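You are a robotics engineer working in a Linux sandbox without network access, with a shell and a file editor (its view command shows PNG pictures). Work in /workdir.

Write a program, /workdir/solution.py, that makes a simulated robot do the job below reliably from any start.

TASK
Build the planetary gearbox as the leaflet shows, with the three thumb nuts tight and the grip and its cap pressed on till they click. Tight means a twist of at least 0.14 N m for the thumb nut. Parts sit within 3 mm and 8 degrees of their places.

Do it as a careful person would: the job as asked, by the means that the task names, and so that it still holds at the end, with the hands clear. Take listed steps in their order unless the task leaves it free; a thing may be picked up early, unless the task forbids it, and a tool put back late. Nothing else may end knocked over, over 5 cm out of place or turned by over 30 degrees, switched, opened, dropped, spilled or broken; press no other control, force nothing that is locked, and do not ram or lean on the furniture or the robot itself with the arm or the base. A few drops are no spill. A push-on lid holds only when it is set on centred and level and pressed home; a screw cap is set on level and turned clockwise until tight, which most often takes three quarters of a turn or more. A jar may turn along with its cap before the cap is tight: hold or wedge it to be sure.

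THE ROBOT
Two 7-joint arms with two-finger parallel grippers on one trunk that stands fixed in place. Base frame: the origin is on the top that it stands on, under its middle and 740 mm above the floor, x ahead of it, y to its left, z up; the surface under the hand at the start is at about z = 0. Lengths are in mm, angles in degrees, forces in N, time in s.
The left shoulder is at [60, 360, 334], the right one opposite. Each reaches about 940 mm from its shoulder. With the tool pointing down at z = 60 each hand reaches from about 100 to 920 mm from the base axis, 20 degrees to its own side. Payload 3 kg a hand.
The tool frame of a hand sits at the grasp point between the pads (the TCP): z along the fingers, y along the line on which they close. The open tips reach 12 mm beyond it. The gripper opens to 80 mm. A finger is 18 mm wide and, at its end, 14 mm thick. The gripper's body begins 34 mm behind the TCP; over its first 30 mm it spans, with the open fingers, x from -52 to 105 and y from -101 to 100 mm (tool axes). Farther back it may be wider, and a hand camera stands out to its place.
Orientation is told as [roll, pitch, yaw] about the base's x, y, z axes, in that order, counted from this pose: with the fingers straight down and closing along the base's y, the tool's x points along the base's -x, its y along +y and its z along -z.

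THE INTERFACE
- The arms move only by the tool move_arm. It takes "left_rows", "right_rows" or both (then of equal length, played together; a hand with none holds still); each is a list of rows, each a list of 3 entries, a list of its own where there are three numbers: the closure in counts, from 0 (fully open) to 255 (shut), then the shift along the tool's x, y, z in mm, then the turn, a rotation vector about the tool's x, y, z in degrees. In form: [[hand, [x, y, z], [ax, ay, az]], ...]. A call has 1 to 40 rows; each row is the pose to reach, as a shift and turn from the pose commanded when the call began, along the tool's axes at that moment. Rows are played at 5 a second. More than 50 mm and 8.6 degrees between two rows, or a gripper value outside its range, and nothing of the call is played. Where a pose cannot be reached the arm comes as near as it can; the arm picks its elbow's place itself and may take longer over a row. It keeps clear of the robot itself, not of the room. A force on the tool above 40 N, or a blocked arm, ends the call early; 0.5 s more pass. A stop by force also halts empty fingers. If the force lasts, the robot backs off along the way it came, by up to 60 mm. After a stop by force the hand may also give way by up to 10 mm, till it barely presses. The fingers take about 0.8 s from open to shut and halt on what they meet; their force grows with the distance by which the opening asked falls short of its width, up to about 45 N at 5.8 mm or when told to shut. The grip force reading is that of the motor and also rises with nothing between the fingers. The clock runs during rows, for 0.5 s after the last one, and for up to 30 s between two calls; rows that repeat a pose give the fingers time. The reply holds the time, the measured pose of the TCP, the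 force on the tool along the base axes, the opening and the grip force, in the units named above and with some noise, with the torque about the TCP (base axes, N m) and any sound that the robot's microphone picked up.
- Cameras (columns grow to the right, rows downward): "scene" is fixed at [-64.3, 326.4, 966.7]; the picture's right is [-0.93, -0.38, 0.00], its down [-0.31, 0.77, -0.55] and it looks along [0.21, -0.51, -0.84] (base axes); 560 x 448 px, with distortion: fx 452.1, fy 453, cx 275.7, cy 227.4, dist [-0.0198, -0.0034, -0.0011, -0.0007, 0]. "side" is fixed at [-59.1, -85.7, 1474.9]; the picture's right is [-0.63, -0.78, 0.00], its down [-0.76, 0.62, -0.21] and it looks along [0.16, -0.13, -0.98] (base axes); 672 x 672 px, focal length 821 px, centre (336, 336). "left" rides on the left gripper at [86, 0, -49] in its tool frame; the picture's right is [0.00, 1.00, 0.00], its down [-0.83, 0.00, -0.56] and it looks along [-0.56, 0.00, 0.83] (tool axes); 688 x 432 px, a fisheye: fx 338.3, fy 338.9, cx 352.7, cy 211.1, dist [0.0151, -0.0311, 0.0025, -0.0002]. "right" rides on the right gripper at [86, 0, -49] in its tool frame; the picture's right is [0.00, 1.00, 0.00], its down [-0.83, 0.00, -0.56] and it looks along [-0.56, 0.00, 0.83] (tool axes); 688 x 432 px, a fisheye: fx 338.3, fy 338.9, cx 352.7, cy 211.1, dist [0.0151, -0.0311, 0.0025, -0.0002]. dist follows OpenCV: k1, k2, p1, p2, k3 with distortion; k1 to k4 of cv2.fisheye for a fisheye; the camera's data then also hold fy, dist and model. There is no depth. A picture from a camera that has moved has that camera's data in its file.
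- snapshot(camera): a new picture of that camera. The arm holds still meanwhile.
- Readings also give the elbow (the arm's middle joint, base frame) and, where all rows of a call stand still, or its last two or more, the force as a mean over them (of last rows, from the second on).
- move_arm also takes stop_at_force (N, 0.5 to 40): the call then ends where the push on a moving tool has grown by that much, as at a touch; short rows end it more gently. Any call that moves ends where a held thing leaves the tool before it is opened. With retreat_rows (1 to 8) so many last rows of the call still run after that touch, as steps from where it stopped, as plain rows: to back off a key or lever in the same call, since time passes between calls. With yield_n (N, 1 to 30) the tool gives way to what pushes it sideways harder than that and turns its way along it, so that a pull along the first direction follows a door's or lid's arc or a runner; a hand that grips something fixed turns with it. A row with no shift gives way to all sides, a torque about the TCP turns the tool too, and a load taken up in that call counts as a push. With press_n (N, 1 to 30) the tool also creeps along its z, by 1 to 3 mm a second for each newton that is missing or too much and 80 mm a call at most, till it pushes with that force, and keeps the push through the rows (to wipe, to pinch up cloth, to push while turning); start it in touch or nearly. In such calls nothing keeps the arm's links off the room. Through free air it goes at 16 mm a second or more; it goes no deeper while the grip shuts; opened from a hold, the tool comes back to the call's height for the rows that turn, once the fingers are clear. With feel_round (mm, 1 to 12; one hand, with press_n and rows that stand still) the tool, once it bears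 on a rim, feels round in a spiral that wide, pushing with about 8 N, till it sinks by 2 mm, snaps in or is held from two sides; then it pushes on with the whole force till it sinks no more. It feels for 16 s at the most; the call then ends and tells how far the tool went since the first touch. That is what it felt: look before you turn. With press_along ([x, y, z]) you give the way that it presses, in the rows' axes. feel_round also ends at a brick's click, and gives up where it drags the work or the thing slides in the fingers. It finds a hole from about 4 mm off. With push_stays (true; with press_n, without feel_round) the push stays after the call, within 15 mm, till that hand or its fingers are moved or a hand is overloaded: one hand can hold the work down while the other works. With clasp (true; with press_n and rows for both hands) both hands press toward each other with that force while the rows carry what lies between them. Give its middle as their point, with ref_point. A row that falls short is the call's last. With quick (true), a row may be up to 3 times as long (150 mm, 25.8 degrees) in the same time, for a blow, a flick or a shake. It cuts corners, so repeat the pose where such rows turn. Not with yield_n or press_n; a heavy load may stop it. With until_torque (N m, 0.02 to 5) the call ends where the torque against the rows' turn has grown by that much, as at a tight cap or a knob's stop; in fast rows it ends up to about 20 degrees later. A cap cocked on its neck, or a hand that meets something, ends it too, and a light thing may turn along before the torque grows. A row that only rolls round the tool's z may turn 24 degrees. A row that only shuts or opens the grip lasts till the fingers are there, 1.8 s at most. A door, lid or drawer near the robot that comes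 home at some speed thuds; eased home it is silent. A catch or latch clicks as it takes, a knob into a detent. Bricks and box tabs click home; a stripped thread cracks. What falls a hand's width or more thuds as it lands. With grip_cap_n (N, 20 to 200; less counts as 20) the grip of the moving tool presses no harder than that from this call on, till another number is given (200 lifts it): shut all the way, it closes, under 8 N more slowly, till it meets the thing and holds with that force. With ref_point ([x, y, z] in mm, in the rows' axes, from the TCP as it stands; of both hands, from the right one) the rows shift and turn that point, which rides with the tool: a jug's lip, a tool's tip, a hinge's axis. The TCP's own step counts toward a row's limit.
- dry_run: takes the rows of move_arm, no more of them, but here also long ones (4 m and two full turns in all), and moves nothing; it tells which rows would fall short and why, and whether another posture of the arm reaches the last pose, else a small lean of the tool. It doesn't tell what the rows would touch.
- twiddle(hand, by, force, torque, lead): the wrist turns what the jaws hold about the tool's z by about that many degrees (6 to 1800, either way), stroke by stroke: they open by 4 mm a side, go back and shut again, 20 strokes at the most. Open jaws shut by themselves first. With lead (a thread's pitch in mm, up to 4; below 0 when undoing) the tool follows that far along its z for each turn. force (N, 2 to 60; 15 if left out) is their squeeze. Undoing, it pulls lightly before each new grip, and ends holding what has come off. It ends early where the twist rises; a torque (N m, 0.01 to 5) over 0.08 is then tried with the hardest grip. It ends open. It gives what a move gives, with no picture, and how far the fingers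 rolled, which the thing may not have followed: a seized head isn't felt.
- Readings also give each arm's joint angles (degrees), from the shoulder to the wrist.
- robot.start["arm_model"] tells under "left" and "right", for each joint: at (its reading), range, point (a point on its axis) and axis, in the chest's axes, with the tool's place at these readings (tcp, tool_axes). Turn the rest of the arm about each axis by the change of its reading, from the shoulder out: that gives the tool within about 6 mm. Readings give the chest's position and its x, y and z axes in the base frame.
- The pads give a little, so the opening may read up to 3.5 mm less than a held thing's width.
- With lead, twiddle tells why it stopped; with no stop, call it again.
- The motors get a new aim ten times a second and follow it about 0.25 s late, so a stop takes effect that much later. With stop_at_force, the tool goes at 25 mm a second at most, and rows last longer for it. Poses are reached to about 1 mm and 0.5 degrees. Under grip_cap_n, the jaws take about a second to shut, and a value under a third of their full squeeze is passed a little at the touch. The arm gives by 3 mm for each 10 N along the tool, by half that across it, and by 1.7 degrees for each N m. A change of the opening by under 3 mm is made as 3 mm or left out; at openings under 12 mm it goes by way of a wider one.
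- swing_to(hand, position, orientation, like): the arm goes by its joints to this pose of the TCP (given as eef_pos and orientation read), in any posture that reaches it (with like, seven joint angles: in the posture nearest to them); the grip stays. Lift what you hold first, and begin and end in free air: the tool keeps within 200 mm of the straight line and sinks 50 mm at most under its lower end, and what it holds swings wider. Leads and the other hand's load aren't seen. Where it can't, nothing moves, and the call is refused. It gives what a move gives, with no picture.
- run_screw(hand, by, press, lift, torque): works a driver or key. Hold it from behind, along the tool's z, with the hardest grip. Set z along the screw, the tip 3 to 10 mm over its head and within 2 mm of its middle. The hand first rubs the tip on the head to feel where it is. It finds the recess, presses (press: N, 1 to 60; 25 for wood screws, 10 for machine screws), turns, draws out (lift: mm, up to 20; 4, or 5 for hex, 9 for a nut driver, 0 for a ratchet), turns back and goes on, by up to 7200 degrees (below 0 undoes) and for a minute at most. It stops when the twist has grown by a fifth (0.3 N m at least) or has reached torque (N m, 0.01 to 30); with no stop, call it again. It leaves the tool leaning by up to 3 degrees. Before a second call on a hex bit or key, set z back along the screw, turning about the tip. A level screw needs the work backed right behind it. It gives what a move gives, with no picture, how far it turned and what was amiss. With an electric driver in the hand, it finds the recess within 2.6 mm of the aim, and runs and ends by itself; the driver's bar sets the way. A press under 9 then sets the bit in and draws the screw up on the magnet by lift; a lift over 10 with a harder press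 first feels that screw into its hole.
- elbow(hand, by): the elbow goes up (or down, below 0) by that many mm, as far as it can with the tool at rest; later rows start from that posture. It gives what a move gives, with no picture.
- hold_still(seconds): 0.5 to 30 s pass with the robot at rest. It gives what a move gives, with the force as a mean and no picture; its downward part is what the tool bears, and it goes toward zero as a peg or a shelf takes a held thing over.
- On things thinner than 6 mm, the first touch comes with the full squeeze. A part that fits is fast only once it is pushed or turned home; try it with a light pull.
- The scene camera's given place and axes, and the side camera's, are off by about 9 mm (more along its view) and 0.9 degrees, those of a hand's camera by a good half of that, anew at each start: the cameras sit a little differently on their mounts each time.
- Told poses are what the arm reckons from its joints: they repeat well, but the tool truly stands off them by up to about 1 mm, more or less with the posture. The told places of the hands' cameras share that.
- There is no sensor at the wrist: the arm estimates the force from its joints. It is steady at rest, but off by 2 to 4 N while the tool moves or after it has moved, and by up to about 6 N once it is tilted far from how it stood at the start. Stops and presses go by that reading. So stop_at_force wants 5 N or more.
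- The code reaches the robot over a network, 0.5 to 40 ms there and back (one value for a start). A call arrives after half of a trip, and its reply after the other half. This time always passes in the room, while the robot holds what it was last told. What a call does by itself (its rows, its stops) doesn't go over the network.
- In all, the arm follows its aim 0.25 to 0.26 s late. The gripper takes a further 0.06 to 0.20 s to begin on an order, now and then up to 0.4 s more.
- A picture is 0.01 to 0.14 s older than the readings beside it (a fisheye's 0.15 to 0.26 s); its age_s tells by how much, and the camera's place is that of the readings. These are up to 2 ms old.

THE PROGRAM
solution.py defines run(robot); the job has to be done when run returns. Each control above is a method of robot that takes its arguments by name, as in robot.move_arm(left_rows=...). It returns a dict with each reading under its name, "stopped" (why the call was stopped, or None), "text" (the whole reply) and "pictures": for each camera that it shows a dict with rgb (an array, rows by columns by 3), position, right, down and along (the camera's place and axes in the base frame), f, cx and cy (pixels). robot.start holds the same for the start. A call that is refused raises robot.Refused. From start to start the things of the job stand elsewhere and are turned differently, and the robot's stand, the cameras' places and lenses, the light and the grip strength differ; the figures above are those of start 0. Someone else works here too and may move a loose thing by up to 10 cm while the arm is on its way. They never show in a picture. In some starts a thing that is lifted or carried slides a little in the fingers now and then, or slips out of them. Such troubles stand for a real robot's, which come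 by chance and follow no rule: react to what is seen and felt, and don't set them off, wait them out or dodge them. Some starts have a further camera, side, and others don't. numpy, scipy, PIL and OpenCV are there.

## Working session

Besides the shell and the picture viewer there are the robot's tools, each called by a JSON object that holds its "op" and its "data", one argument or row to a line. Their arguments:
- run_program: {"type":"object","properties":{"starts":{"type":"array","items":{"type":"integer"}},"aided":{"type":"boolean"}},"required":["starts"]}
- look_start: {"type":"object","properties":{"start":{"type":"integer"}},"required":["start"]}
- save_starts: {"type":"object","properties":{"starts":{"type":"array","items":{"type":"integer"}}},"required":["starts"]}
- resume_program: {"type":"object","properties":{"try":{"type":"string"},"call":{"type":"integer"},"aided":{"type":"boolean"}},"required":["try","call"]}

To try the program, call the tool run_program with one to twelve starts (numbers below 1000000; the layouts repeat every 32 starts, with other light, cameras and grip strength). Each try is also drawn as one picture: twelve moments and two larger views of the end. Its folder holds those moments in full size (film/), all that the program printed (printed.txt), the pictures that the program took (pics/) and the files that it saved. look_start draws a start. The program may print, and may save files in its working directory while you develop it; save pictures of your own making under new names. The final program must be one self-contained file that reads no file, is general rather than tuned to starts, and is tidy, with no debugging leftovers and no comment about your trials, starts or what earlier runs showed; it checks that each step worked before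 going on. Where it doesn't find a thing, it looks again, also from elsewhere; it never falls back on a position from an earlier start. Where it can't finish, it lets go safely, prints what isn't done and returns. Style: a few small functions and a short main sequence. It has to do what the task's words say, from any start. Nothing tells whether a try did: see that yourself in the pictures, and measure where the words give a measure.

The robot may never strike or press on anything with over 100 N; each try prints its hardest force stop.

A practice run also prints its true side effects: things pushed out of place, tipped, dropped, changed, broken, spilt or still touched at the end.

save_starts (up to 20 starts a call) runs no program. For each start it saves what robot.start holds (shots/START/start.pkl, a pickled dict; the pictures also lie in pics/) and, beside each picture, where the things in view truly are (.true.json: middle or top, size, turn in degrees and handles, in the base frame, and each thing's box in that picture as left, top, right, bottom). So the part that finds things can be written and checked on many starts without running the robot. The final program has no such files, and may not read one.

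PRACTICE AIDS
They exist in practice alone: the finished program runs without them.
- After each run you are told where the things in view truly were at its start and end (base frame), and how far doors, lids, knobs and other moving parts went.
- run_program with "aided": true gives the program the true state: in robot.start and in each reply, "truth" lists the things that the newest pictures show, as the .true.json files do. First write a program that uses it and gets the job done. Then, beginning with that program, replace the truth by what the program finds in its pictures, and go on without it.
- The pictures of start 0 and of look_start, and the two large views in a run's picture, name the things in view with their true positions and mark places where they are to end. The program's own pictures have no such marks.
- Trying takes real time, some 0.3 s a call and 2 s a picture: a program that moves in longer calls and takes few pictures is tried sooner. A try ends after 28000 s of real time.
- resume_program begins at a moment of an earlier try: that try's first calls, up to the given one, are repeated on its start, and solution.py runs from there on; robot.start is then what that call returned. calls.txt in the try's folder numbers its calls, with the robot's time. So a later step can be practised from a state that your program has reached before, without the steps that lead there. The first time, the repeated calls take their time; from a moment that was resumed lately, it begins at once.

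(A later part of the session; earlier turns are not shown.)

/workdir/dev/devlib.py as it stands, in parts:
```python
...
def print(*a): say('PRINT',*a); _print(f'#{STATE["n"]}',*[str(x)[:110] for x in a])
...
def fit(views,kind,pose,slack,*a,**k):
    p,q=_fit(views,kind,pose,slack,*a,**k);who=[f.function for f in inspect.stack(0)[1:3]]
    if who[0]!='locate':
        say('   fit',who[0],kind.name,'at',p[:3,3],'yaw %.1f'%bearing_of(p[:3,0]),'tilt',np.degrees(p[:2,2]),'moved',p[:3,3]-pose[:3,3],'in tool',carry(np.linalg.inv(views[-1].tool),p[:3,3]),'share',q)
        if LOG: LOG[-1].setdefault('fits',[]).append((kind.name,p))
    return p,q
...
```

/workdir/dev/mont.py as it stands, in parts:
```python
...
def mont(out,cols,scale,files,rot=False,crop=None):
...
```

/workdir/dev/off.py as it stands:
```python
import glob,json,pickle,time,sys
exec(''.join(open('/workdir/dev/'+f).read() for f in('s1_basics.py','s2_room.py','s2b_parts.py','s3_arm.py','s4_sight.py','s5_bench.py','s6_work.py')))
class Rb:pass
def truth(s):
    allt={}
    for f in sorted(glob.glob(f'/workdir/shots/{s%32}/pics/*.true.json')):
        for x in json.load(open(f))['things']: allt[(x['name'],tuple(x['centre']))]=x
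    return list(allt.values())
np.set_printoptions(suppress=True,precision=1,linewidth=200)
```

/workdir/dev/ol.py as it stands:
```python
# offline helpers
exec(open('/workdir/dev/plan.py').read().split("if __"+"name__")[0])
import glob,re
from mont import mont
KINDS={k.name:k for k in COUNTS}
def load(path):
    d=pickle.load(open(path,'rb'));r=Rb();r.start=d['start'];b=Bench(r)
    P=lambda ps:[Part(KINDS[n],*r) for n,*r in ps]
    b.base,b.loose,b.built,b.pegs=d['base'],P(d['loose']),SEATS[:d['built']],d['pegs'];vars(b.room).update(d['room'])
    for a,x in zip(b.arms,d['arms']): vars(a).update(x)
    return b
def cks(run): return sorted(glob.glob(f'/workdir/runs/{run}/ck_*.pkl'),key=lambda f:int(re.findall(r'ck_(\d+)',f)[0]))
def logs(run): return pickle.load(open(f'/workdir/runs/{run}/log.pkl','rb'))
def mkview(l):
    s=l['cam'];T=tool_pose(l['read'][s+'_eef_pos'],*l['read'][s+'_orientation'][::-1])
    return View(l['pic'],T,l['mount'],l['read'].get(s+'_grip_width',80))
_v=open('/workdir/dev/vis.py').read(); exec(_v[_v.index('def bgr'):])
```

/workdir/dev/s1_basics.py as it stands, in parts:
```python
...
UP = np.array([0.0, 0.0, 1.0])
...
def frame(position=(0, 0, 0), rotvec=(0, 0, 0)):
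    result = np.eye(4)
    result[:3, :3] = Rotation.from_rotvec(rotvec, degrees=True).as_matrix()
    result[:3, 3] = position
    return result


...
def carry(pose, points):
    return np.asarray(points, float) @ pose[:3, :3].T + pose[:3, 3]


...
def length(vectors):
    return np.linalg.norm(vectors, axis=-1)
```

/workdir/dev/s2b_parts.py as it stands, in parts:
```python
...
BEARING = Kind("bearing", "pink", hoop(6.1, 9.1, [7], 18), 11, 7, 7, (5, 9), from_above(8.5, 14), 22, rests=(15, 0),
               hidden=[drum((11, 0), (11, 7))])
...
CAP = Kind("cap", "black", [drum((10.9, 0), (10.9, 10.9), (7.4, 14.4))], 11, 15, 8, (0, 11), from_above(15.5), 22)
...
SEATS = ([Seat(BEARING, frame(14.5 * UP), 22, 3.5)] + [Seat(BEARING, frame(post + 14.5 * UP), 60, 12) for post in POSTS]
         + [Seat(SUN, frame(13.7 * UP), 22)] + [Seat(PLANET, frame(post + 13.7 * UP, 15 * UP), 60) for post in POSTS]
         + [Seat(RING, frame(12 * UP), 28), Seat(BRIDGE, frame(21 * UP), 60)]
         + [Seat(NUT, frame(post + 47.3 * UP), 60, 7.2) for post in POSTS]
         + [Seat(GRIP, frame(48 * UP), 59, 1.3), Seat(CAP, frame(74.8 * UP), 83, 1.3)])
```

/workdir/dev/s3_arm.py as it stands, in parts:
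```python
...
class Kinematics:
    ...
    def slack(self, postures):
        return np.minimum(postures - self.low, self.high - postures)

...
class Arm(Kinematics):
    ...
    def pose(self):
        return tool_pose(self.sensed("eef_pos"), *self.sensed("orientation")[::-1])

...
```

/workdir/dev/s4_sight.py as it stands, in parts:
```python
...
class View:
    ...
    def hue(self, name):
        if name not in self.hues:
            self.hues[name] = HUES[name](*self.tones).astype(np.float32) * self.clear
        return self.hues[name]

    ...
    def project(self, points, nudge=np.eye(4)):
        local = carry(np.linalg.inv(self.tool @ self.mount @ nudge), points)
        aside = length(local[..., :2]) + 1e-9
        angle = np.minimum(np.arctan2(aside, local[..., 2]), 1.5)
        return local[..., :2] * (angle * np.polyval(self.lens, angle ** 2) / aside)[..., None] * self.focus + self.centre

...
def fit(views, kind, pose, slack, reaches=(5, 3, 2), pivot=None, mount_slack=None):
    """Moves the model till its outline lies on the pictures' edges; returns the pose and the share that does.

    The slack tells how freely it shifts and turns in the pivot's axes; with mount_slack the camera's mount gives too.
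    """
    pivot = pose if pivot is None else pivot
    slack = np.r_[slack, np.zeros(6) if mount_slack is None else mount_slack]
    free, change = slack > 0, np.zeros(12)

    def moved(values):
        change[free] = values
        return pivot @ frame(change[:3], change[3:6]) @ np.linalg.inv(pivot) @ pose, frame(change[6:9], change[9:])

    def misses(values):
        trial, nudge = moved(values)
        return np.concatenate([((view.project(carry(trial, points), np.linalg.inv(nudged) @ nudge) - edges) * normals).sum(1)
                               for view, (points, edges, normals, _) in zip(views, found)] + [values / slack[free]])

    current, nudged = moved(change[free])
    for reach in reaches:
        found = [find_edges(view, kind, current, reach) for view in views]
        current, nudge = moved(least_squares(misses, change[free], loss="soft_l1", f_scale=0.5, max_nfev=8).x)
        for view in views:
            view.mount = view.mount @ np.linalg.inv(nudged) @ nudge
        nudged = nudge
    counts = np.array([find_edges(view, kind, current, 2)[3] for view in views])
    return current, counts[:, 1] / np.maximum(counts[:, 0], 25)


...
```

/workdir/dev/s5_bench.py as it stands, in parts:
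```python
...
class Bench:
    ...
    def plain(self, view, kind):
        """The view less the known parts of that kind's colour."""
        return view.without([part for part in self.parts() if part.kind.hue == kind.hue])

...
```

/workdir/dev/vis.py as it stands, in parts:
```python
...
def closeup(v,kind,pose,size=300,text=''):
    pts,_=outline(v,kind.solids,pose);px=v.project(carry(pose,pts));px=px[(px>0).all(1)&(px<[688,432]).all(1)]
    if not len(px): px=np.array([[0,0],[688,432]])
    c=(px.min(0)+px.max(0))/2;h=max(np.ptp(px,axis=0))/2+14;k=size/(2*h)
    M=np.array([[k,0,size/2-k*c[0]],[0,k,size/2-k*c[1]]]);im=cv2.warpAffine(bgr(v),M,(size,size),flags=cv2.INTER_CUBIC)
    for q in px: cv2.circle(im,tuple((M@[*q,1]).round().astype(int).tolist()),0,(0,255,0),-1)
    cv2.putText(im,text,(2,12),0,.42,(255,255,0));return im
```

View /tmp/a.png

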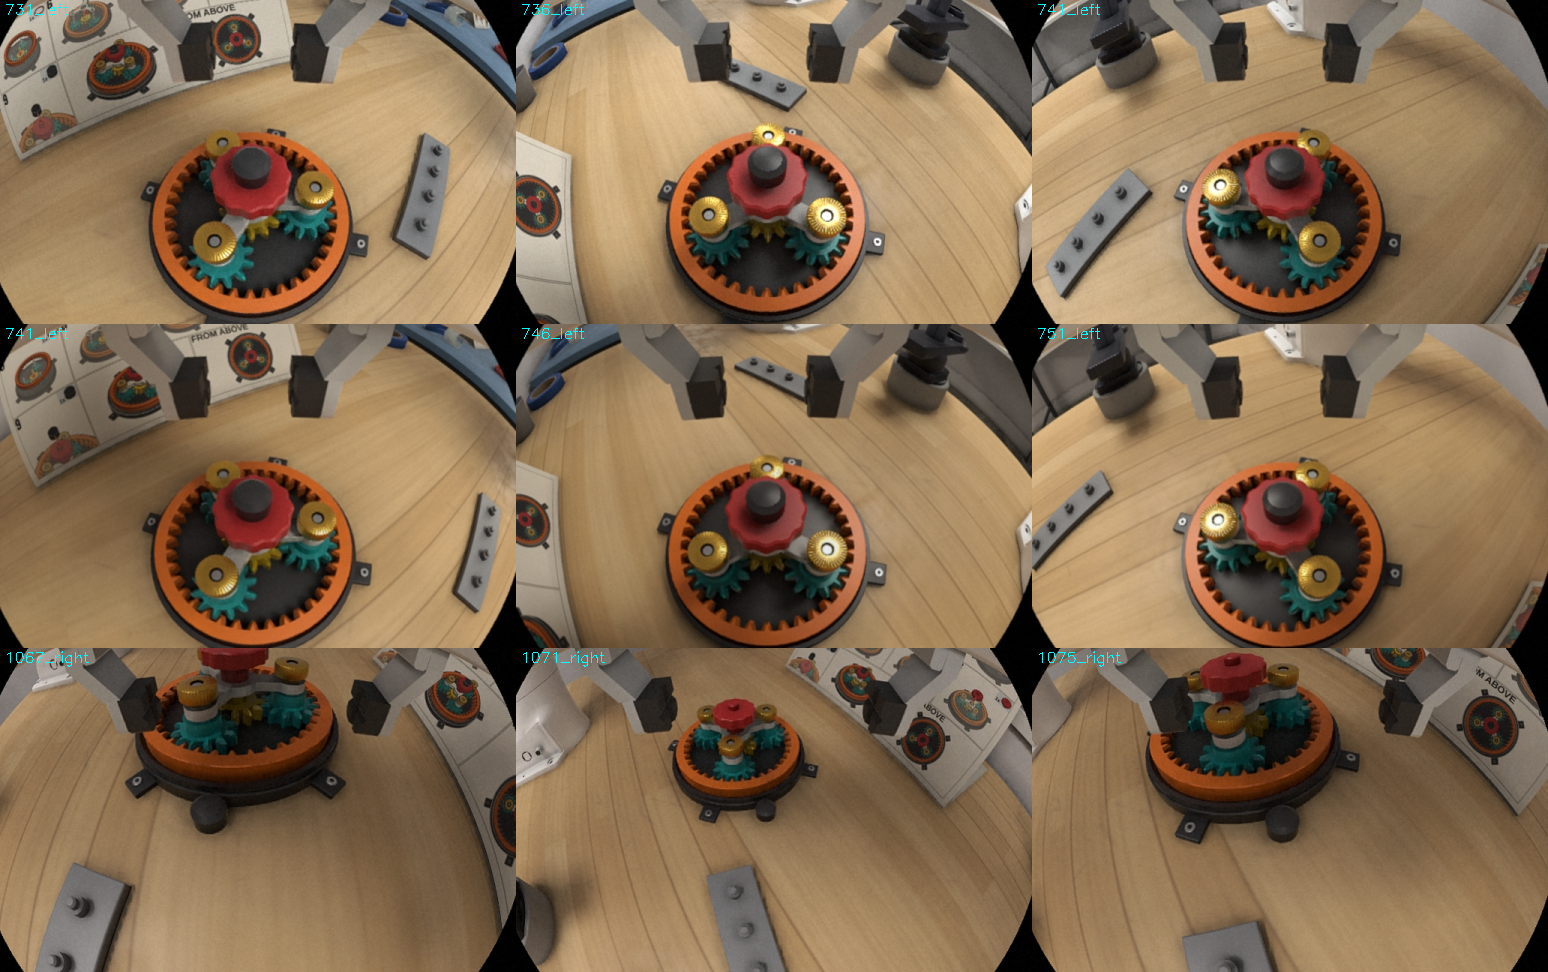

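```bash
cd /workdir/runs; awk '/seat 14/{f=1} f' 020_start159/out.txt | cut -c1-260 | sed -n '1,22p;34,62p'
```

```text
CHECKPOINT 706 seat 14 cap
PLAN cap [  16.86 -255.75    0.  ] 0.98 right cost 14.7 lean 54 open 80 suits False
#707 r move_ grip t1226.8 [290.6, -49.7, 144.3] [0.2, -0.1, 29.9] F [0.5, -1.5, -1.3] Mz 0.0 w 79.9 
#708 r swing approach t1228.4 [156.6, -67.0, 144.7] [-3.1, 24.2, 49.9] F [0.5, -0.7, -2.9] Mz 0.11 w 79.9 
#708 REFUSED swing_to it found no way there; nothing moved
#709 dry right hand would fall short: row 38, 39, 40 (row 38: the arm would meet the robot's body; short by 6.0 mm and 1.0 degrees; no clear posture reaches the last pose from here; it does with the tool turne
PLAN cap [  16.86 -255.75    0.  ] 0.98 right cost 15.0 lean 54 open 80 suits False
#710 r move_ grip t1230.4 [156.9, -66.8, 144.6] [-3.1, 24.3, 49.8] F [0.5, -0.7, -3.0] Mz 0.11 w 79.9 
#711 r swing approach t1232.6 [32.3, -172.8, 114.2] [-5.4, 48.0, 58.5] F [2.1, -1.2, -1.5] Mz -0.05 w 79.9 
#711 REFUSED swing_to it found no way there; nothing moved
#712 dry right hand would fall short: row 33, 34, 35, 36, 37, 38, 39, 40 (row 33: the arm would meet the robot's body; short by 4.0 mm and 1.0 degrees; no clear posture reaches the last pose from here; it does
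PLAN cap [  16.86 -255.75    0.  ] 0.98 right cost 15.0 lean 54 open 80 suits False
#713 r move_ grip t1234.8 [32.5, -172.7, 114.1] [-5.3, 48.1, 58.5] F [1.9, -1.4, -1.7] Mz -0.03 w 79.9 
#713 REFUSED swing_to it found no way there; nothing moved
#714 dry right hand would fall short: row 33, 34, 35, 36, 37, 38, 39, 40 (row 33: the arm would meet the robot's body; short by 4.0 mm and 1.0 degrees; no clear posture reaches the last pose from here; it does
PLAN cap [  16.86 -255.75    0.  ] 0.98 right cost 15.1 lean 54 open 34 suits False
#715 r move_ grip t1237.2 [32.5, -172.7, 114.1] [-5.3, 48.1, 58.5] F [2.1, -1.3, -1.5] Mz -0.06 w 33.3 
#715 REFUSED swing_to it found no way there; nothing moved
#716 dry right hand would fall short: row 34, 35, 36, 37, 38, 39, 40 (row 34: the arm would meet the robot's body; short by 4.0 mm and 1.0 degrees; no clear posture reaches the last pose from here)
PLAN cap [  16.86 -255.75    0.  ] 0.98 right cost 15.3 lean 54 open 80 suits False
#717 r move_ grip t1240.1 [32.5, -172.6, 114.1] [-6.1, 48.0, 58.0] F [1.8, -1.6, -1.2] Mz -0.04 w 79.9 
#717 REFUSED swing_to it found no way there; nothing moved
PLAN cap [  16.86 -255.75    0.  ] 0.98 right cost 19.0 lean 54 open 80 suits False
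#725 r move_ grip t1251.3 [43.6, -211.5, 87.4] [-12.8, 53.5, 59.1] F [1.6, -2.5, -0.5] Mz 0.04 w 79.5 
#725 REFUSED swing_to it found no way there; nothing moved
#726 dry right hand would fall short: row 28, 29, 30, 31, 32, 33, 34, 35, 36, 37, 38, 39, 40 (row 28: the arm would meet the robot's body; short by 3.0 mm and 0.0 degrees; no clear posture reaches the last pos
PLAN cap [  16.86 -255.75    0.  ] 0.98 right cost 20.2 lean 54 open 34 suits False
#727 r move_ grip t1253.9 [43.6, -211.5, 87.4] [-12.8, 53.5, 59.1] F [1.8, -2.5, -0.7] Mz 0.02 w 34.3 
#727 REFUSED swing_to it found no way there; nothing moved
#729 r move_ approach t1262.5 [39.5, -232.8, 84.4] [-11.5, 54.3, 62.7] F [1.9, -2.1, -2.6] Mz -0.13 w 34.3 
#729 REFUSED swing_to it found no way there; nothing moved
#730 dry right hand would fall short: row 5, 6, 7, 8, 9, 10, 11, 12, 13, 14, 15, 16, 17, 18, 19, 20, 21, 22, 23, 24, 25, 26, 27, 28, 29, 30, 31, 32, 33, 34, 35, 36, 37, 38, 39, 40 (row 5: the arm would meet th
PLAN cap [  16.86 -255.75    0.  ] 0.98 right cost 21.0 lean 54 open 80 suits False
#731 r move_ grip t1265.0 [39.5, -232.6, 84.4] [-11.5, 54.3, 62.8] F [1.2, -1.3, -2.8] Mz -0.07 w 79.5 
#732 r swing approach t1265.8 [39.9, -232.9, 84.4] [-11.5, 54.3, 63.1] F [1.9, -0.7, -1.5] Mz 0.1 w 79.9 {'stopped': "stopped (right hand): the arm was blocked (hand on the robot's body); the commanded pose is now the measured one"}
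PRINT Trying again, since stopped (right hand): the arm was blocked (hand on the robot's body); the commanded pose is now the measured one.
PLAN cap [  16.86 -255.75    0.  ] 0.98 right cost 21.0 lean 54 open 80 suits False
#733 r move_ grip t1267.9 [39.9, -232.9, 84.4] [-11.5, 54.3, 63.2] F [1.9, -0.7, -1.6] Mz 0.1 w 79.9 
#734 r swing approach t1268.7 [39.9, -232.8, 84.4] [-11.5, 54.3, 63.1] F [1.6, -1.0, -1.4] Mz 0.08 w 79.9 {'stopped': "stopped (right hand): the arm was blocked (hand on the robot's body); the commanded pose is now the measured one"}
PRINT Trying again, since stopped (right hand): the arm was blocked (hand on the robot's body); the commanded pose is now the measured one.
PLAN cap [  16.86 -255.75    0.  ] 0.98 right cost 21.0 lean 54 open 80 suits False
#735 r move_ grip t1270.7 [39.9, -232.8, 84.4] [-11.5, 54.3, 63.2] F [1.5, -0.7, -1.6] Mz 0.08 w 79.9 
#736 r swing approach t1271.5 [39.8, -232.8, 84.4] [-11.5, 54.3, 63.1] F [1.1, -1.5, -0.8] Mz 0.04 w 79.9 {'stopped': "stopped (right hand): the arm was blocked (hand on the robot's body); the commanded pose is now the measured one"}
PRINT Trying again, since stopped (right hand): the arm was blocked (hand on the robot's body); the commanded pose is now the measured one.
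PLAN cap [  16.86 -255.75    0.  ] 0.98 right cost 21.0 lean 54 open 80 suits False
#737 r move_ grip t1273.5 [39.9, -232.8, 84.3] [-11.5, 54.3, 63.2] F [1.1, -1.5, -0.8] Mz 0.01 w 79.9 
#738 r swing approach t1274.3 [39.7, -233.1, 84.3] [-11.5, 54.3, 63.5] F [1.3, -1.5, 0.1] Mz 0.07 w 79.9 {'stopped': "stopped (right hand): the arm was blocked (hand on the robot's body); the commanded pose is now the measured one"}
PRINT Trying again, since stopped (right hand): the arm was blocked (hand on the robot's body); the commanded pose is now the measured one.
PLAN cap [  16.86 -255.75    0.  ] 0.98 right cost 21.0 lean 54 open 80 suits False
#739 r move_ grip t1276.3 [39.7, -233.1, 84.3] [-11.4, 54.3, 63.5] F [1.1, -1.6, -0.2] Mz 0.07 w 79.9 
#740 r swing approach t1277.2 [39.9, -234.2, 84.1] [-10.8, 54.3, 65.1] F [2.2, -1.6, -0.9] Mz -0.03 w 79.9 {'stopped': "stopped (right hand): the arm was blocked (hand on the robot's body); the commanded pose is now the measured one"}
```

```bash
cd /workdir/runs; for f in 01[489]*/out.txt 020*/out.txt; do awk -v f=$f '/grip t/{g=$0; sub(/.*grip t/,"",g); split(g,a," "); gt=a[1]; gp=a[2] a[3] a[4]} /^PLAN/{k=$2} /left the tool/ && !/PRINT|TROUBLE/{ s=$0; sub(/ F .*/,"",s); sub(/\] \[.*/,"]",s); print substr(f,1,12),k,"grip",gt,gp,"|",s}' $f; done | cut -c1-170
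```

```text
014_start93/  grip   | #224 r swing  t250.4 [250.5, 21.9, 154.9]
018_start103 ring grip 350.4 [266.5,300.9,18.0] | #367 r move_ lower stop_at_force=30 t368.1 [380.1, 45.0, 45.1]
018_start103 thumb grip 415.0 [434.6,522.1,15.9] | #417 l move_ retreat t417.4 [434.6, 521.5, 86.3]
018_start103 thumb grip 427.3 [425.6,423.0,15.8] | #431 l move_ retreat t429.4 [425.5, 423.2, 86.2]
018_start103 thumb grip 662.7 [370.8,-68.4,15.9] | #714 l move_ put_down stop_at_force=10 t725.0 [369.9, -69.4, 26.3]
020_start138 bridge grip 433.6 [467.8,-63.2,30.8] | #439 l swing insert t438.6 [408.9, 40.3, 131.4]
020_start138 thumb grip 937.1 [296.5,211.4,15.8] | #627 r move_ retreat t939.7 [296.2, 211.2, 85.9]
020_start138 thumb grip 937.1 [296.5,211.4,15.8] | #628 r swing close_ups t941.2 [296.3, 211.2, 85.7]
020_start138 thumb grip 1203.3 [375.3,-144.4,15.9] | #828 l move_ retreat t1205.7 [375.3, -144.9, 86.0]
020_start138 thumb grip 1292.3 [370.5,-140.0,15.4] | #905 l move_ retreat t1294.4 [369.5, -139.8, 86.1]
020_start144 bearing grip 259.0 [252.3,-448.5,30.6] | #229 l swing put_down t268.8 [493.2, 92.3, 151.5]
020_start149 planet grip 364.1 [458.9,-96.4,27.1] | #348 r move_ retreat t366.3 [458.6, -96.6, 98.2]
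020_start149 bridge grip 708.8 [437.8,245.0,30.6] | #636 r move_ put_down stop_at_force=10 t729.9 [420.0, -369.0, 38.5]
```

```bash
cd /workdir/dev; cat plan.py | head -40; cat ../runs/020_start133/pics/731_left.json | cut -c1-700; grep -h "mount\|^cap" ../runs/020_start13[358]/out.txt; grep -h "look_at_seat cap" ../runs/018*/out.txt ../runs/020_start1[45]?/out.txt | cut -c1-150
```

```text
import sys
exec(open('/workdir/dev/off.py').read())
sys.path.insert(0,'/workdir/dev')
NAMES={'skate bearing':BEARING,'sun gear':SUN,'planet gear':PLANET,'ring gear':RING,'three-armed bridge':BRIDGE,'thumb nut':NUT,'hand grip':GRIP,'centre cap':CAP}
LAY=pickle.load(open('/workdir/dev/layouts.pkl','rb'));LAY[23]=(340,0)
def world(s):
    r=Rb();r.start=pickle.load(open(f'/workdir/shots/{s}/start.pkl','rb'));b=Bench(r)
    b.base=frame((*LAY[s],0));b.room.wall=LAY[s][1]+850
    for A in b.arms: A.reading=dict(A.reading);A.reading[A.side+'_joint angles']=PARKED;A.base=b.base
    b.room.leaflet,b.room.leaflet_reach=frame((LAY[s][0]+190,LAY[s][1],0)),225
    for t in truth(s):
        if 'leaf' in t['name']: b.room.leaflet=frame((*t['centre'][:2],0),(t['yaw']+90)*UP)@frame((-96,0,0))
        if t['name'] in NAMES:
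            k=NAMES[t['name']];p=frame((*t['centre'][:2],k.rests[0]),t['yaw']*UP)
            if k is PLANET: p=p@frame(rotvec=15*UP)
            if k is BRIDGE: p=p@frame(rotvec=90*UP)@frame((-10.5,0,0))
            b.loose.append(Part(k,p))
    b.pegs=[p.place for p in b.loose if p.kind is BEARING];b.mind()
    return b
if __name__=='__main__':
  for s in map(int,sys.argv[1:]) if sys.argv[1:] else range(32):
    b=world(s);out=[];t=time.time()
    for seat in SEATS:
        parts=[p for p in b.loose if p.kind is seat.kind]
        if not parts: out.append('?');b.built.append(seat);continue
        try:
            G=plan_grasp(b,parts,seat);arm,part,q=G.arm,G.part,G.posture;b.mind(but=part)
            low=arm.solve((part.pose@G.hold)[None],[q])[0];g=arm.gaps(low,G.opening)[:,0]
            c=arm.strain(low)[0];T=arm.tools(q)[0]
            out.append(f'{arm.side[0]}{c:.0f}'+('F' if abs(q[4])>90 else '')+('' if G.suits else f'(L{np.degrees(np.arcsin(T[2,0])):.0f}'+('W)' if G.opening==80 else ')'))+(f'<{seat.kind.name[:4]} {part.place[0]:.0f},{part.place[1]:.0f} gaps {g[0]:.0f},{g[1]:.0f},{g[2]:.0f}>' if g[0]<6 or g[1]<3 or g[2]<8 else ''))
        except Trouble: out.append(f'[{seat.kind.name} {parts[0].place}]');part=parts[0]
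        b.loose.remove(part);b.built.append(seat)
    print(s,' '.join(out),'%.0fs'%(time.time()-t),flush=True)
{"position": [268.0, 141.4, 207.3], "right": [0.5014, 0.8652, -0.0037], "down": [0.7165, -0.4128, 0.5623], "along": [0.485, -0.2846, -0.8269], "f": 338.3, "cx": 352.7, "cy": 211.1, "fy": 338.9, "dist": [0.0151, -0.0311, 0.0025, -0.0002], "model": "fisheye", "age_s": 0.254}
right mount [ 1.34 -0.44  2.16  0.06  0.24  0.36] base [340.17  99.73   0.01   0.     0.    -0.18]
left mount [-0.29  1.54  6.06  0.18  0.29 -0.69] base [339.94 100.14   0.5    0.     0.     0.23]
cap [ 312.68 -310.79    0.  ] 1.00 371
right mount [ -2.88   1.34 -11.16  -0.2   -0.64  -0.09] base [340.34  99.69  -1.33   0.     0.    -0.09]
left mount [-1.01  6.27  8.82 -0.2   0.33  0.58] base [339.94 100.06   0.16   0.     0.    -0.13]
cap [ 275.25 -157.96    0.  ] 1.00 301
right mount [ 1.36 -0.09  4.16  0.06 -0.21 -0.55] base [339.65  99.69  -0.47   0.     0.     0.14]
left mount [-0.45  0.37  1.44  0.07 -0.36 -0.41] base [340.26 100.05  -0.01   0.     0.    -0.12]
   fit look_at_seat cap at [341.93  98.7   74.8 ] yaw 0.1 tilt [0. 0.] moved [ 1.65 -1.42 -1.09] in tool [-2.34 -0.36 60.01] share [0.85]
   fit look_at_seat cap at [341.03 -48.33  74.92] yaw -0.1 tilt [0. 0.] moved [ 1.08  1.62 -1.01] in tool [-1.74  0.21 60.08] share [0.8]
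   fit look_at_seat cap at [342.07  -1.96  73.88] yaw 0.0 tilt [0. 0.] moved [ 1.13 -2.02 -1.31] in tool [-2.3  -0.05 59.82] share [0.72]
   fit look_at_seat cap at [344.62  97.57  70.57] yaw 0.0 tilt [0. 0.] moved [ 3.82 -2.25 -3.56] in tool [-2.45  0.55 85.93] share [0.7]
   fit look_at_seat cap at [340.29  98.86  74.72] yaw 0.0 tilt [0. 0.] moved [-0.51 -0.95  0.6 ] in tool [ 0.43  0.1  81.88] share [0.61]
   fit look_at_seat cap at [348.64 -12.72  59.03] yaw -0.0 tilt [0. 0.] moved [  8.01 -12.92 -15.76] in tool [-13.34   0.1   98.52] share [0.67]
   fit look_at_seat cap at [343.17   1.2   73.22] yaw -0.0 tilt [0. 0.] moved [ 2.54  1.   -1.56] in tool [-0.99 -0.48 84.07] share [0.94]
```

```bash
cd /workdir/dev; cat off.py; cp -r . /tmp/dev_v020 2>/dev/null; mkdir -p old/v020; cp s[1-6]*.py devlib.py old/v020/
cat > t27.py <<'E'
# seat-check regression: present (seat k) and absent (seat k+1) on logged pictures
exec(open('/workdir/dev/ol.py').read())
def cases(run):
    L=logs(run);C=cks(run);ns=[int(re.findall(r'ck_(\d+)',f)[0]) for f in C]
    out=open(f'/workdir/runs/{run}/out.txt').read().split('\n')
    for i,line in enumerate(out):
        if 'fit look_at_seat' in line:
            k=int(re.findall(r'picture (\d+)',out[i-1])[0]);l=L[k];j=max(j for j,n in enumerate(ns) if n<=l['n'])
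            yield l,load(C[j])
def check(b,l,seat):
    v=mkview(l);kind=seat.kind;pose=l['base']@seat.pose;highest=seat.short*(kind is not BEARING)
    seen,shares=fit([b.plain(v,kind)],kind,frame(highest/2*UP)@pose,[0.5,0.5,5,0,0,5*(kind.trials>1)],(10,5,2))
    return seen[:3,3]-pose[:3,3],shares[0],v,seen
if __name__=='__main__':
  res={}
  for run in sys.argv[1:]:
    for l,b in cases(run):
        k=len(b.built);seat=SEATS[k];off,sh,v,seen=check(b,l,seat)
        res.setdefault(seat.kind.name,[]).append(f'{length(off[:2]):.1f}/{off[2]:.1f}/{sh:.2f}')
        if k<14:
            b.built=SEATS[:k+1];off,sh,v,seen=check(b,l,SEATS[k+1])
            if sh>0.3: res.setdefault('absent '+SEATS[k+1].kind.name,[]).append(f'{length(off[:2]):.1f}/{off[2]:.1f}/{sh:.2f}')
  for k,v in res.items(): print(k,' '.join(v))
E
python3 t27.py 018_start119 018_start101 020_start149 020_start154 020_start159
```

```text
import glob,json,pickle,time,sys
exec(''.join(open('/workdir/dev/'+f).read() for f in('s1_basics.py','s2_room.py','s2b_parts.py','s3_arm.py','s4_sight.py','s5_bench.py','s6_work.py')))
class Rb:pass
def truth(s):
    allt={}
    for f in sorted(glob.glob(f'/workdir/shots/{s%32}/pics/*.true.json')):
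        for x in json.load(open(f))['things']: allt[(x['name'],tuple(x['centre']))]=x
    return list(allt.values())
np.set_printoptions(suppress=True,precision=1,linewidth=200)
bearing 0.0/0.0/0.00 0.0/0.0/0.00 0.0/3.0/0.03 0.2/5.8/0.04 1.8/-9.8/0.07 0.0/9.6/0.05 0.0/-0.0/0.00 8.8/-57.6/0.54 0.0/-0.0/0.00 0.0/-3.4/0.01 0.2/11.4/0.07 0.0/-0.0/0.00 2.2/4.3/0.93 1.0/-4.0/0.06 0.1/-8.8/0.06 0.0/-0.0/0.00
sun gear 0.0/0.0/0.00 0.0/0.0/0.00 0.0/-0.0/0.00 0.0/-0.0/0.00 0.0/-0.0/0.00
planet gear 0.0/0.0/0.00 0.0/0.0/0.00 0.0/0.0/0.00 0.0/0.0/0.00 0.0/0.0/0.00 0.0/0.0/0.00 0.0/0.0/0.00 0.0/0.0/0.00 0.0/-0.0/0.00 0.0/-0.0/0.00 0.0/-0.0/0.00 0.0/-0.0/0.00 0.0/-0.0/0.00 0.0/-0.0/0.00 0.0/-0.0/0.00
ring gear 0.0/0.0/0.00 0.0/0.0/0.00 0.0/0.0/0.00 0.0/-0.2/0.01 0.0/0.0/0.00
bridge 0.4/-5.7/0.05 1.4/3.5/0.01 1.3/-5.1/0.05 0.2/-5.9/0.03 0.2/-6.2/0.03
thumb nut 0.0/3.6/0.00 1.6/6.8/0.91 0.4/7.4/0.86 0.2/7.9/0.85 0.0/3.6/0.00 1.0/6.8/0.82 0.4/6.9/0.84 0.6/7.3/0.86 0.0/3.6/0.00 1.6/6.0/0.94 0.0/3.6/0.00 0.5/7.8/0.90 0.0/3.6/0.00 0.8/7.1/0.85 0.0/3.6/0.00 1.2/6.5/0.93 0.0/3.6/0.00 0.5/7.6/0.98 0.0/3.6/0.00 1.7/6.4/0.91 0.0/3.6/0.00 1.8/6.3/0.91 0.0/3.6/0.00 1.2/6.7/0.92 0.0/3.6/0.00 0.4/7.6/0.87
grip 0.3/2.3/0.98 0.5/1.2/0.98 1.0/-0.4/0.08 0.3/1.8/0.98 1.5/6.2/0.06 0.4/2.6/0.96 0.6/-5.2/0.09 0.2/1.9/0.98
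cap 2.7/-0.4/0.70 2.3/0.1/0.81 4.4/-2.9/0.70 1.1/1.2/0.61 15.2/-15.1/0.67 2.7/-0.9/0.94
absent cap 35.8/-37.0/0.39
```

```bash
cd /workdir/dev; sed -i "s/if n<=l\['n'\]/if n<l['n']/" t27.py; python3 t27.py 018_start119 018_start101 020_start149 020_start154 020_start159
python3 - <<'E'
def sub(f,a,b):
    s=open(f).read(); assert s.count(a)==1,(f,a,s.count(a)); open(f,'w').write(s.replace(a,b))
sub('s4_sight.py','''        return np.concatenate([((view.project(carry(trial, points), np.linalg.inv(nudged) @ nudge) - edges) * normals).sum(1)
                               for view, (points, edges, normals, _) in zip(views, found)] + [values / slack[free]])
''','''        pixels = np.concatenate([((view.project(carry(trial, points), np.linalg.inv(nudged) @ nudge) - edges) * normals).sum(1)
                                 for view, (points, edges, normals, _) in zip(views, found)])
        return np.r_[pixels / (1 + pixels ** 2) ** 0.25, values / slack[free]]  # far edges count for less
''')
sub('s4_sight.py','''least_squares(misses, change[free], loss="soft_l1", f_scale=0.5, max_nfev=8).x''','''least_squares(misses, change[free], max_nfev=10).x''')
E
echo; python3 t27.py 018_start119 018_start101 020_start149 020_start154 020_start159
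```

```text
bearing 0.2/-0.6/0.98 0.8/-1.1/0.84 0.6/-0.7/0.84 0.8/-0.7/0.83 0.1/-0.5/0.99 0.5/-0.2/0.78 0.0/-0.5/0.78 0.2/-0.6/0.83 0.6/-0.2/1.00 0.1/-0.3/0.83 0.4/-0.3/0.84 0.7/-0.6/0.85 0.6/-0.3/1.00 0.2/-0.3/0.85 0.3/-0.6/0.83 0.2/0.1/0.87 2.2/4.3/0.93 0.7/-1.3/1.00 0.8/-0.8/0.87 0.2/-0.8/0.84 0.2/-0.0/0.86
sun gear 0.8/1.7/0.87 0.5/1.0/0.85 0.2/0.9/0.93 0.7/1.3/0.90 0.2/1.6/0.90
planet gear 1.3/2.6/0.75 1.1/2.0/0.86 0.6/1.5/0.79 0.6/1.9/0.78 1.4/1.3/0.87 1.2/1.1/0.93 0.4/1.3/0.81 1.3/1.2/0.88 0.5/0.7/0.78 0.3/1.8/0.78 1.4/1.6/0.89 1.1/1.2/0.89 0.8/2.1/0.77 0.8/1.6/0.89 0.6/0.6/0.77
ring gear 0.5/-0.1/0.73 0.9/-0.0/0.79 0.8/-0.3/0.77 0.6/-0.3/0.80 1.0/0.0/0.75
bridge 0.6/0.5/0.81 0.4/-0.3/0.84 0.8/-0.1/0.89 0.5/-0.3/0.86 1.0/0.0/0.87
thumb nut 1.6/6.8/0.91 0.4/7.4/0.86 0.2/7.9/0.85 1.0/6.8/0.82 0.4/6.9/0.84 0.6/7.3/0.86 1.6/6.0/0.94 1.2/-0.3/0.95 0.5/7.8/0.90 0.1/0.6/0.89 0.8/7.1/0.85 2.2/-2.2/0.95 1.2/6.5/0.93 1.1/-0.5/0.98 0.5/7.6/0.98 1.3/-0.1/0.91 1.7/6.4/0.91 1.9/-1.9/0.98 1.8/6.3/0.91 0.6/-0.2/0.98 1.2/6.7/0.92 2.1/-2.1/0.98 0.4/7.6/0.87 0.5/-0.1/0.90
grip 0.3/2.3/0.98 0.5/1.2/0.98 0.3/1.8/0.98 0.4/2.6/0.96 0.2/1.9/0.98
cap 2.7/-0.4/0.70 2.3/0.1/0.81 4.4/-2.9/0.70 1.1/1.2/0.61 15.2/-15.1/0.67 2.7/-0.9/0.94
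absent bearing 8.8/-57.6/0.54

bearing 0.2/-0.6/0.98 0.6/-0.7/0.86 0.4/-0.4/0.82 0.7/-0.4/0.84 0.1/-0.5/0.99 0.4/-0.5/0.78 0.0/-0.5/0.77 0.2/-0.6/0.83 0.6/-0.2/1.00 0.1/-0.3/0.83 0.4/-0.2/0.84 0.7/-0.6/0.85 0.5/-0.3/0.99 0.2/-0.3/0.85 0.3/-0.6/0.83 0.2/0.0/0.88 0.2/-0.2/0.98 0.5/-1.0/1.00 0.5/-0.3/0.84 0.2/-0.8/0.84 0.2/-0.0/0.86
sun gear 0.8/1.6/0.87 0.5/1.0/0.85 0.2/0.9/0.93 0.7/1.2/0.90 0.2/1.6/0.90
planet gear 1.2/2.4/0.76 1.0/1.8/0.85 0.5/1.6/0.80 0.5/1.8/0.78 1.2/1.0/0.87 1.2/1.0/0.93 0.3/1.3/0.80 1.2/1.0/0.88 0.4/0.7/0.78 0.3/1.8/0.78 1.2/1.4/0.89 1.0/1.0/0.89 0.7/2.0/0.78 0.7/1.5/0.89 0.5/0.7/0.77
ring gear 0.5/-0.1/0.73 0.9/0.0/0.79 0.8/-0.3/0.78 0.6/-0.3/0.80 1.0/0.0/0.75
bridge 0.7/0.4/0.82 0.4/-0.3/0.84 0.7/-0.1/0.89 0.5/-0.3/0.86 1.0/0.1/0.87
thumb nut 1.2/7.2/0.89 0.3/7.5/0.86 0.2/7.9/0.85 0.8/7.0/0.82 0.4/7.0/0.83 0.5/7.5/0.85 1.1/6.7/0.93 0.9/0.2/0.94 0.4/7.9/0.90 0.1/0.6/0.89 0.6/7.3/0.86 1.2/-0.9/0.92 0.8/7.1/0.88 0.7/0.0/0.98 0.4/7.7/0.98 0.7/0.6/0.90 1.0/7.2/0.89 1.0/-0.7/0.97 1.1/7.4/0.88 0.5/0.0/0.97 0.9/7.1/0.89 1.2/-0.8/0.98 0.3/7.7/0.87 0.4/0.1/0.90
grip 0.3/2.3/0.98 0.5/1.2/0.98 0.3/1.8/0.99 0.4/2.5/0.96 0.2/1.9/0.98
cap 1.0/1.3/0.65 1.2/1.4/0.77 0.7/1.6/0.62 0.3/2.1/0.60 0.3/2.2/0.58 1.5/1.1/0.89
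```

```bash
cd /workdir/dev; cat > t28.py <<'E'
__name__='x';exec(open('/workdir/dev/t27.py').read())
ims=[];ms=[]
for run in ['018_start119','018_start101','020_start149','020_start154']:
    for l,b in cases(run):
        if len(b.built)==14:
            off,sh,v,seen=check(b,l,SEATS[14]);ims.append(closeup(v,CAP,seen,250,f'{sh:.2f}'))
            w=copy.copy(v);w.rgb=np.repeat(v.hue('black')[...,None],3,2)*255+4;ms.append(closeup(w,CAP,seen,250))
            px=v.project(carry(seen,[(0,0,14.4),(0,0,12)])).round().astype(int);print([[round(float(t[y,x]),2) for t in v.tones] for x,y in px])
mont('/tmp/a.png',len(ims),1,ims+ms)
E
python3 t28.py
```

```text
[[-0.17, 0.32, 0.33], [-0.19, 0.32, 0.34]]
[[-0.15, 0.32, 0.34], [-0.16, 0.31, 0.36]]
[[-0.16, 0.33, 0.37], [-0.17, 0.33, 0.38]]
[[-0.18, 0.29, 0.51], [-0.16, 0.31, 0.49]]
[[-0.18, 0.32, 0.33], [-0.19, 0.3, 0.36]]
[[-0.19, 0.36, 0.35], [-0.2, 0.34, 0.39]]
```

View /tmp/a.png

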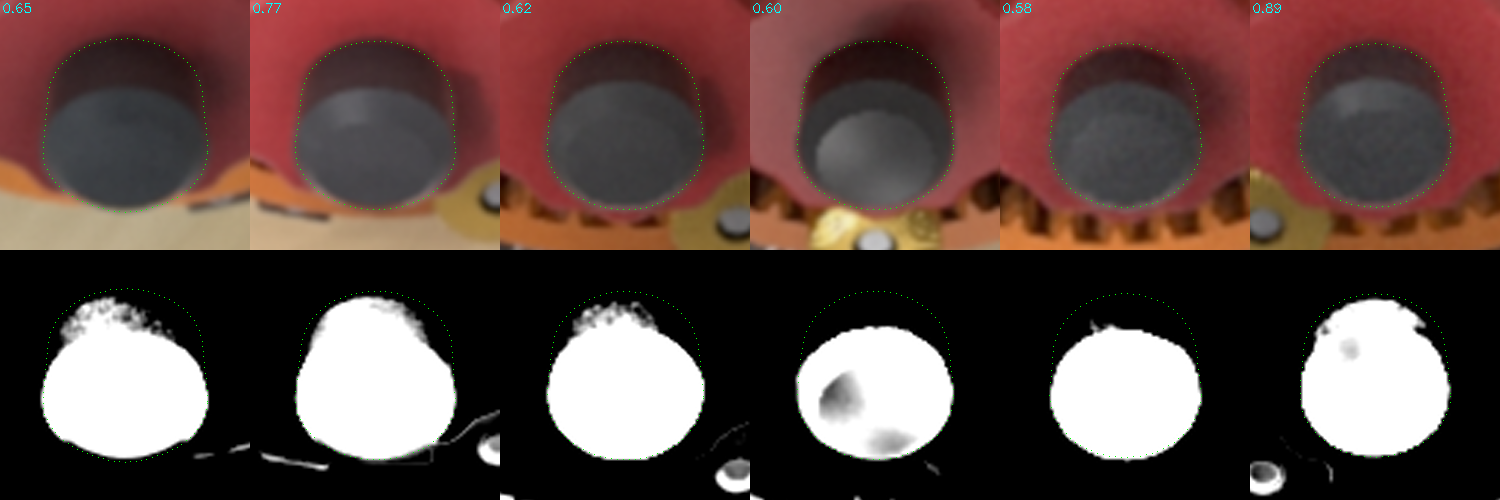

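```bash
cd /workdir/dev; cat e12.py | head -50; grep -n "dry" ../runs/020_start159/out.txt | head -3 | cut -c1-400; grep -n "seat 14" -A3 ../runs/020_start159/out.txt | head; python3 - <<'E'
import pickle
p=pickle.load(open('/workdir/runs/'+__import__('glob').glob('/workdir/runs/016*')[0].split('/')[-1]+'/probe.pkl','rb'))
print(type(p),len(p));print(str(p[0] if isinstance(p,list) else list(p.items())[:2])[:1200])
E
```

```text
def rel(a,g):
    c=np.linalg.inv(a.aim)@g;return [a.closure,c[:3,3].tolist(),Rotation.from_matrix(c[:3,:3]).as_rotvec(degrees=True).tolist()]
def run(robot):
    b=Bench(Spy(robot));b.room.wall=850;b.room.leaflet=frame((528,-6,0));b.room.leaflet_reach=225
    b.room.drums=np.array([[0,0,2000,70.]])
    for a in b.arms: a.shift((-30,0,70));a.park();a.grip(36)
    R,L=b.arms;res=[]
    def P(c,phi,r,z,yaw,lean,roll=0): return frame(np.r_[c,0]+polar(r,phi,z),(phi+yaw)*UP)@frame(rotvec=(0,lean,0))@frame(rotvec=(roll,0,0))@tool_pose((0,0,0))
    t0=time.time()
    for name,a,c,phi,r0,leans in (('other',L,R.shoulder[:2],45,290,(0,)),('mast',R,(0,0),-30,230,(0,)),('mast',R,(0,0),0,230,(0,)),('mast',R,(0,0),-80,200,(0,)),('own',R,R.shoulder[:2],0,230,(0,25,45)),('own',R,R.shoulder[:2],90,200,(0,25,45))):
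      a.other.park()
      for lean0 in leans:
        for yaw in range(0,360,30):
            inward=lambda lean:lean*(1 if np.cos(np.radians(yaw))>-.1 else -1)
            hover=P(c,phi,r0,130,yaw,inward(lean0))
            opts=a.options([hover],36)
            if not opts: say(name,phi,lean0,yaw,'no option');continue
            try: a.swing(opts[0][2])
            except Trouble as e: say(name,phi,lean0,yaw,'T',str(e)[:80]);continue
            for lean,z in ([(0,15),(0,60),(25,15),(-25,15),(45,15),(-45,15)] if name!='own' else [(inward(lean0),15),(inward(lean0),60)]):
                rs=np.linspace(r0,40,36)
                rows=[rel(a,P(c,phi,r0,130,yaw,lean))]+[rel(a,P(c,phi,r,z,yaw,lean)) for r in rs]
                txt=robot.dry_run(**{a.side+'_rows':rows})['text']
                res.append(dict(name=name,side=a.side,c=c,phi=phi,yaw=yaw,lean=lean,z=z,rs=rs,q=a.posture,txt=txt,aim=a.aim))
                say(name,phi,yaw,lean,z,'%.0f'%(time.time()-t0),txt[:200].replace('\n',' '))
            pickle.dump(res,open('probe.pkl','wb'))
688:#709 dry right hand would fall short: row 38, 39, 40 (row 38: the arm would meet the robot's body; short by 6.0 mm and 1.0 degrees; no clear posture reaches the last pose from here; it does with the tool turne
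693:#712 dry right hand would fall short: row 33, 34, 35, 36, 37, 38, 39, 40 (row 33: the arm would meet the robot's body; short by 4.0 mm and 1.0 degrees; no clear posture reaches the last pose from here; it does
697:#714 dry right hand would fall short: row 33, 34, 35, 36, 37, 38, 39, 40 (row 33: the arm would meet the robot's body; short by 4.0 mm and 1.0 degrees; no clear posture reaches the last pose from here; it does
683:CHECKPOINT 706 seat 14 cap
684-PLAN cap [  16.86 -255.75    0.  ] 0.98 right cost 14.7 lean 54 open 80 suits False
685-#707 r move_ grip t1226.8 [290.6, -49.7, 144.3] [0.2, -0.1, 29.9] F [0.5, -1.5, -1.3] Mz 0.0 w 79.9 
686-#708 r swing approach t1228.4 [156.6, -67.0, 144.7] [-3.1, 24.2, 49.9] F [0.5, -0.7, -2.9] Mz 0.11 w 79.9 
<class 'list'> 338
{'name': 'other', 'side': 'left', 'c': array([  59.8, -359.9]), 'phi': 45, 'yaw': 0, 'lean': 0, 'z': 15, 'rs': array([290.        , 282.85714286, 275.71428571, 268.57142857,
       261.42857143, 254.28571429, 247.14285714, 240.        ,
       232.85714286, 225.71428571, 218.57142857, 211.42857143,
       204.28571429, 197.14285714, 190.        , 182.85714286,
       175.71428571, 168.57142857, 161.42857143, 154.28571429,
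       147.14285714, 140.        , 132.85714286, 125.71428571,
       118.57142857, 111.42857143, 104.28571429,  97.14285714,
        90.        ,  82.85714286,  75.71428571,  68.57142857,
        61.42857143,  54.28571429,  47.14285714,  40.        ]), 'q': array([115. ,  27.6, -46.3, 124.8,  31.6,  39.8,  91.7]), 'txt': "left hand would fall short: row 14, 15, 16, 17, 18, 19, 20, 21, 22, 23, 24, 25, 26, 27, 28, 29, 30, 31, 32, 33, 34, 35, 36, 37 (row 14: the arm would meet the robot's body; short by 10.0 mm and 0.0 degrees; no clear posture reaches the last pose from here)", 'aim': array([[-7.07106781e-01, -7.07106781e-01,  1.21635169e-16,
         2.64860967e+02],
       [-7.07106781e-01,  7.07106781e-01, -2.24032004e-16,
        -1.54839033e+02],
       [ 1.06
```

```bash
cd /workdir/runs; show(){ awk -v a=$2 -v b=$3 '/^#[0-9]+ /{n=substr($1,2)+0} n>=a&&n<=b' $1/out.txt | grep -v "fit examine\|close_ups" | sed 's/ Mz [-0-9.]*//; s/stop_at_force/saf/' | cut -c1-${4:-170}; }; show 020_start149 160 196; echo; show 020_start154 268 292
```

```text
#160 l move_ lower t161.0 [382.2, 100.0, 75.6] [0.1, -0.1, -44.9] F [-0.6, -0.5, 0.5] w 20.7 
#161 l move_ lower saf=12 t162.5 [381.8, 100.0, 66.9] [0.1, -0.1, -44.9] F [-1.4, -0.1, 0.0] w 20.7 {'stopped': "stopped in row 5 (left hand): FORCE"}
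#162 l move_ lower saf=30 t163.2 [382.0, 100.1, 70.6] [0.1, -0.1, -44.9] F [-1.3, 0.0, -1.1] w 20.7 
#163 l move_ lower saf=30 t164.0 [384.2, 100.0, 70.5] [0.1, -0.1, -44.9] F [-1.2, -0.7, -1.3] w 20.7 
#164 l move_ lower saf=12 t165.2 [384.0, 100.0, 68.0] [0.1, -0.1, -44.9] F [-1.4, -0.5, -0.2] w 20.7 {'stopped': "stopped in row 4 (left hand): FORCE"}
#165 l move_ lower saf=30 t166.0 [383.9, 100.0, 71.0] [0.1, -0.1, -44.9] F [-1.3, 0.0, -1.0] w 20.7 
#166 l move_ lower saf=30 t166.9 [381.4, 98.6, 71.0] [0.1, -0.1, -44.9] F [-1.0, 0.0, -0.3] w 20.7 
#167 l move_ lower saf=12 t168.0 [380.6, 98.4, 68.2] [0.1, -0.1, -44.9] F [0.3, -0.4, 0.0] w 20.7 {'stopped': "stopped in row 3 (left hand): FORCE"}
#168 l move_ lower saf=30 t168.8 [380.7, 98.7, 71.3] [0.1, -0.1, -44.9] F [-0.5, 0.2, -1.3] w 20.7 
#169 l move_ lower saf=30 t169.7 [382.4, 101.7, 71.0] [0.1, -0.1, -44.9] F [-2.5, -0.7, -0.3] w 20.7 
#170 l move_ lower saf=12 t171.1 [382.3, 100.6, 65.9] [0.1, -0.1, -44.9] F [-2.1, 0.4, 0.6] w 20.7 {'stopped': "stopped in row 4 (left hand): FORCE"}
#171 l move_ lower saf=30 t171.8 [381.9, 102.0, 69.4] [0.1, -0.1, -44.9] F [-1.0, 0.5, -1.0] w 20.7 
#172 l move_ lower saf=30 t172.6 [382.0, 99.3, 69.1] [0.1, -0.1, -44.9] F [0.0, 0.7, -0.8] w 20.7 
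#173 l move_ lower saf=12 t173.7 [381.9, 99.7, 66.9] [0.1, -0.1, -44.9] F [-1.8, 0.5, 0.7] w 20.7 {'stopped': "stopped in row 3 (left hand): FORCE"}
#174 l move_ lower saf=30 t174.4 [382.0, 99.6, 69.9] [0.1, -0.1, -44.9] F [-1.7, 0.1, -0.9] w 20.7 
#175 l move_ lower saf=30 t175.2 [382.0, 99.6, 69.7] [0.1, -0.1, -45.4] F [-2.3, 0.2, -1.0] w 20.7 
#176 l move_ lower saf=12 t176.5 [382.0, 100.0, 66.4] [0.1, -0.1, -45.4] F [-0.6, -0.8, -1.0] w 20.7 {'stopped': "stopped in row 4 (left hand): FORCE"}
#177 l move_ lower saf=30 t177.4 [381.2, 99.5, 68.8] [0.1, -0.1, -45.4] F [-1.3, 0.6, -0.6] w 20.7 
#178 l move_ lower saf=30 t178.2 [382.9, 98.4, 68.7] [0.1, -0.1, -44.9] F [-1.9, 1.4, -1.0] w 20.7 
#179 l move_ lower saf=12 t179.3 [382.9, 98.9, 67.6] [0.1, -0.1, -44.9] F [-1.4, 0.3, 0.7] w 20.7 {'stopped': "stopped in row 3 (left hand): FORCE"}
PRINT Trying again, since the bearing does not go into its place.
#180 l move_ retreat t180.0 [382.3, 99.1, 83.6] [0.1, -0.1, -44.9] F [-0.1, 0.5, -0.8] w 20.7 
#181 l swing put_down t184.2 [465.1, 412.1, 83.3] [0.2, 0.1, 0.0] F [-0.8, -0.4, 0.5] w 20.7 
#184 picture 34 put_down q [ -6   9  -1 154   0  17  -7]
#185 l move_ put_down saf=10 t190.6 [465.3, 412.3, 18.4] [0.1, 0.1, -0.1] F [0.1, -0.6, 1.8] w 20.7 
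#186 l move_ put_down saf=6 t192.5 [464.9, 412.1, 12.4] [0.1, 0.1, -0.1] F [-1.4, 0.2, -0.4] w 20.7 
#187 l move_ grip t193.8 [464.9, 412.0, 12.4] [0.1, 0.1, -0.1] F [-1.3, 0.2, -0.3] w 32.6 
#188 l move_ retreat t195.1 [464.7, 411.7, 83.6] [0.1, 0.1, -0.1] F [-0.2, 0.4, 0.6] w 32.6 

#269 picture 50 approach q [ 33  15   0 139   0  26  16]
#271 l move_ pick_up t267.6 [472.9, 96.3, 41.9] [0.0, 0.2, -16.0] F [-2.0, 0.9, 0.9] w 38.0 
#272 l move_ pick_up saf=10 t268.9 [472.7, 96.1, 27.9] [0.0, 0.2, -15.9] F [-1.3, 0.4, 2.0] w 38.0 
#274 picture 51 pick_up q [ 33  26   0 137   0  17  16]
   fit pick_up planet gear at [473.07  95.85  -1.27] yaw 14.2 tilt [0. 0.] moved [ 0.67 -0.19 -1.27] in tool [-0.63 -0.11 29.17] share [0.99 0.  ]
PRINT Trying again, since the planet gear is not between the fingers.
#275 l move_ retreat t271.2 [471.7, 96.4, 98.8] [0.0, 0.2, -15.9] F [-0.2, 0.1, 0.4] w 38.0 
```

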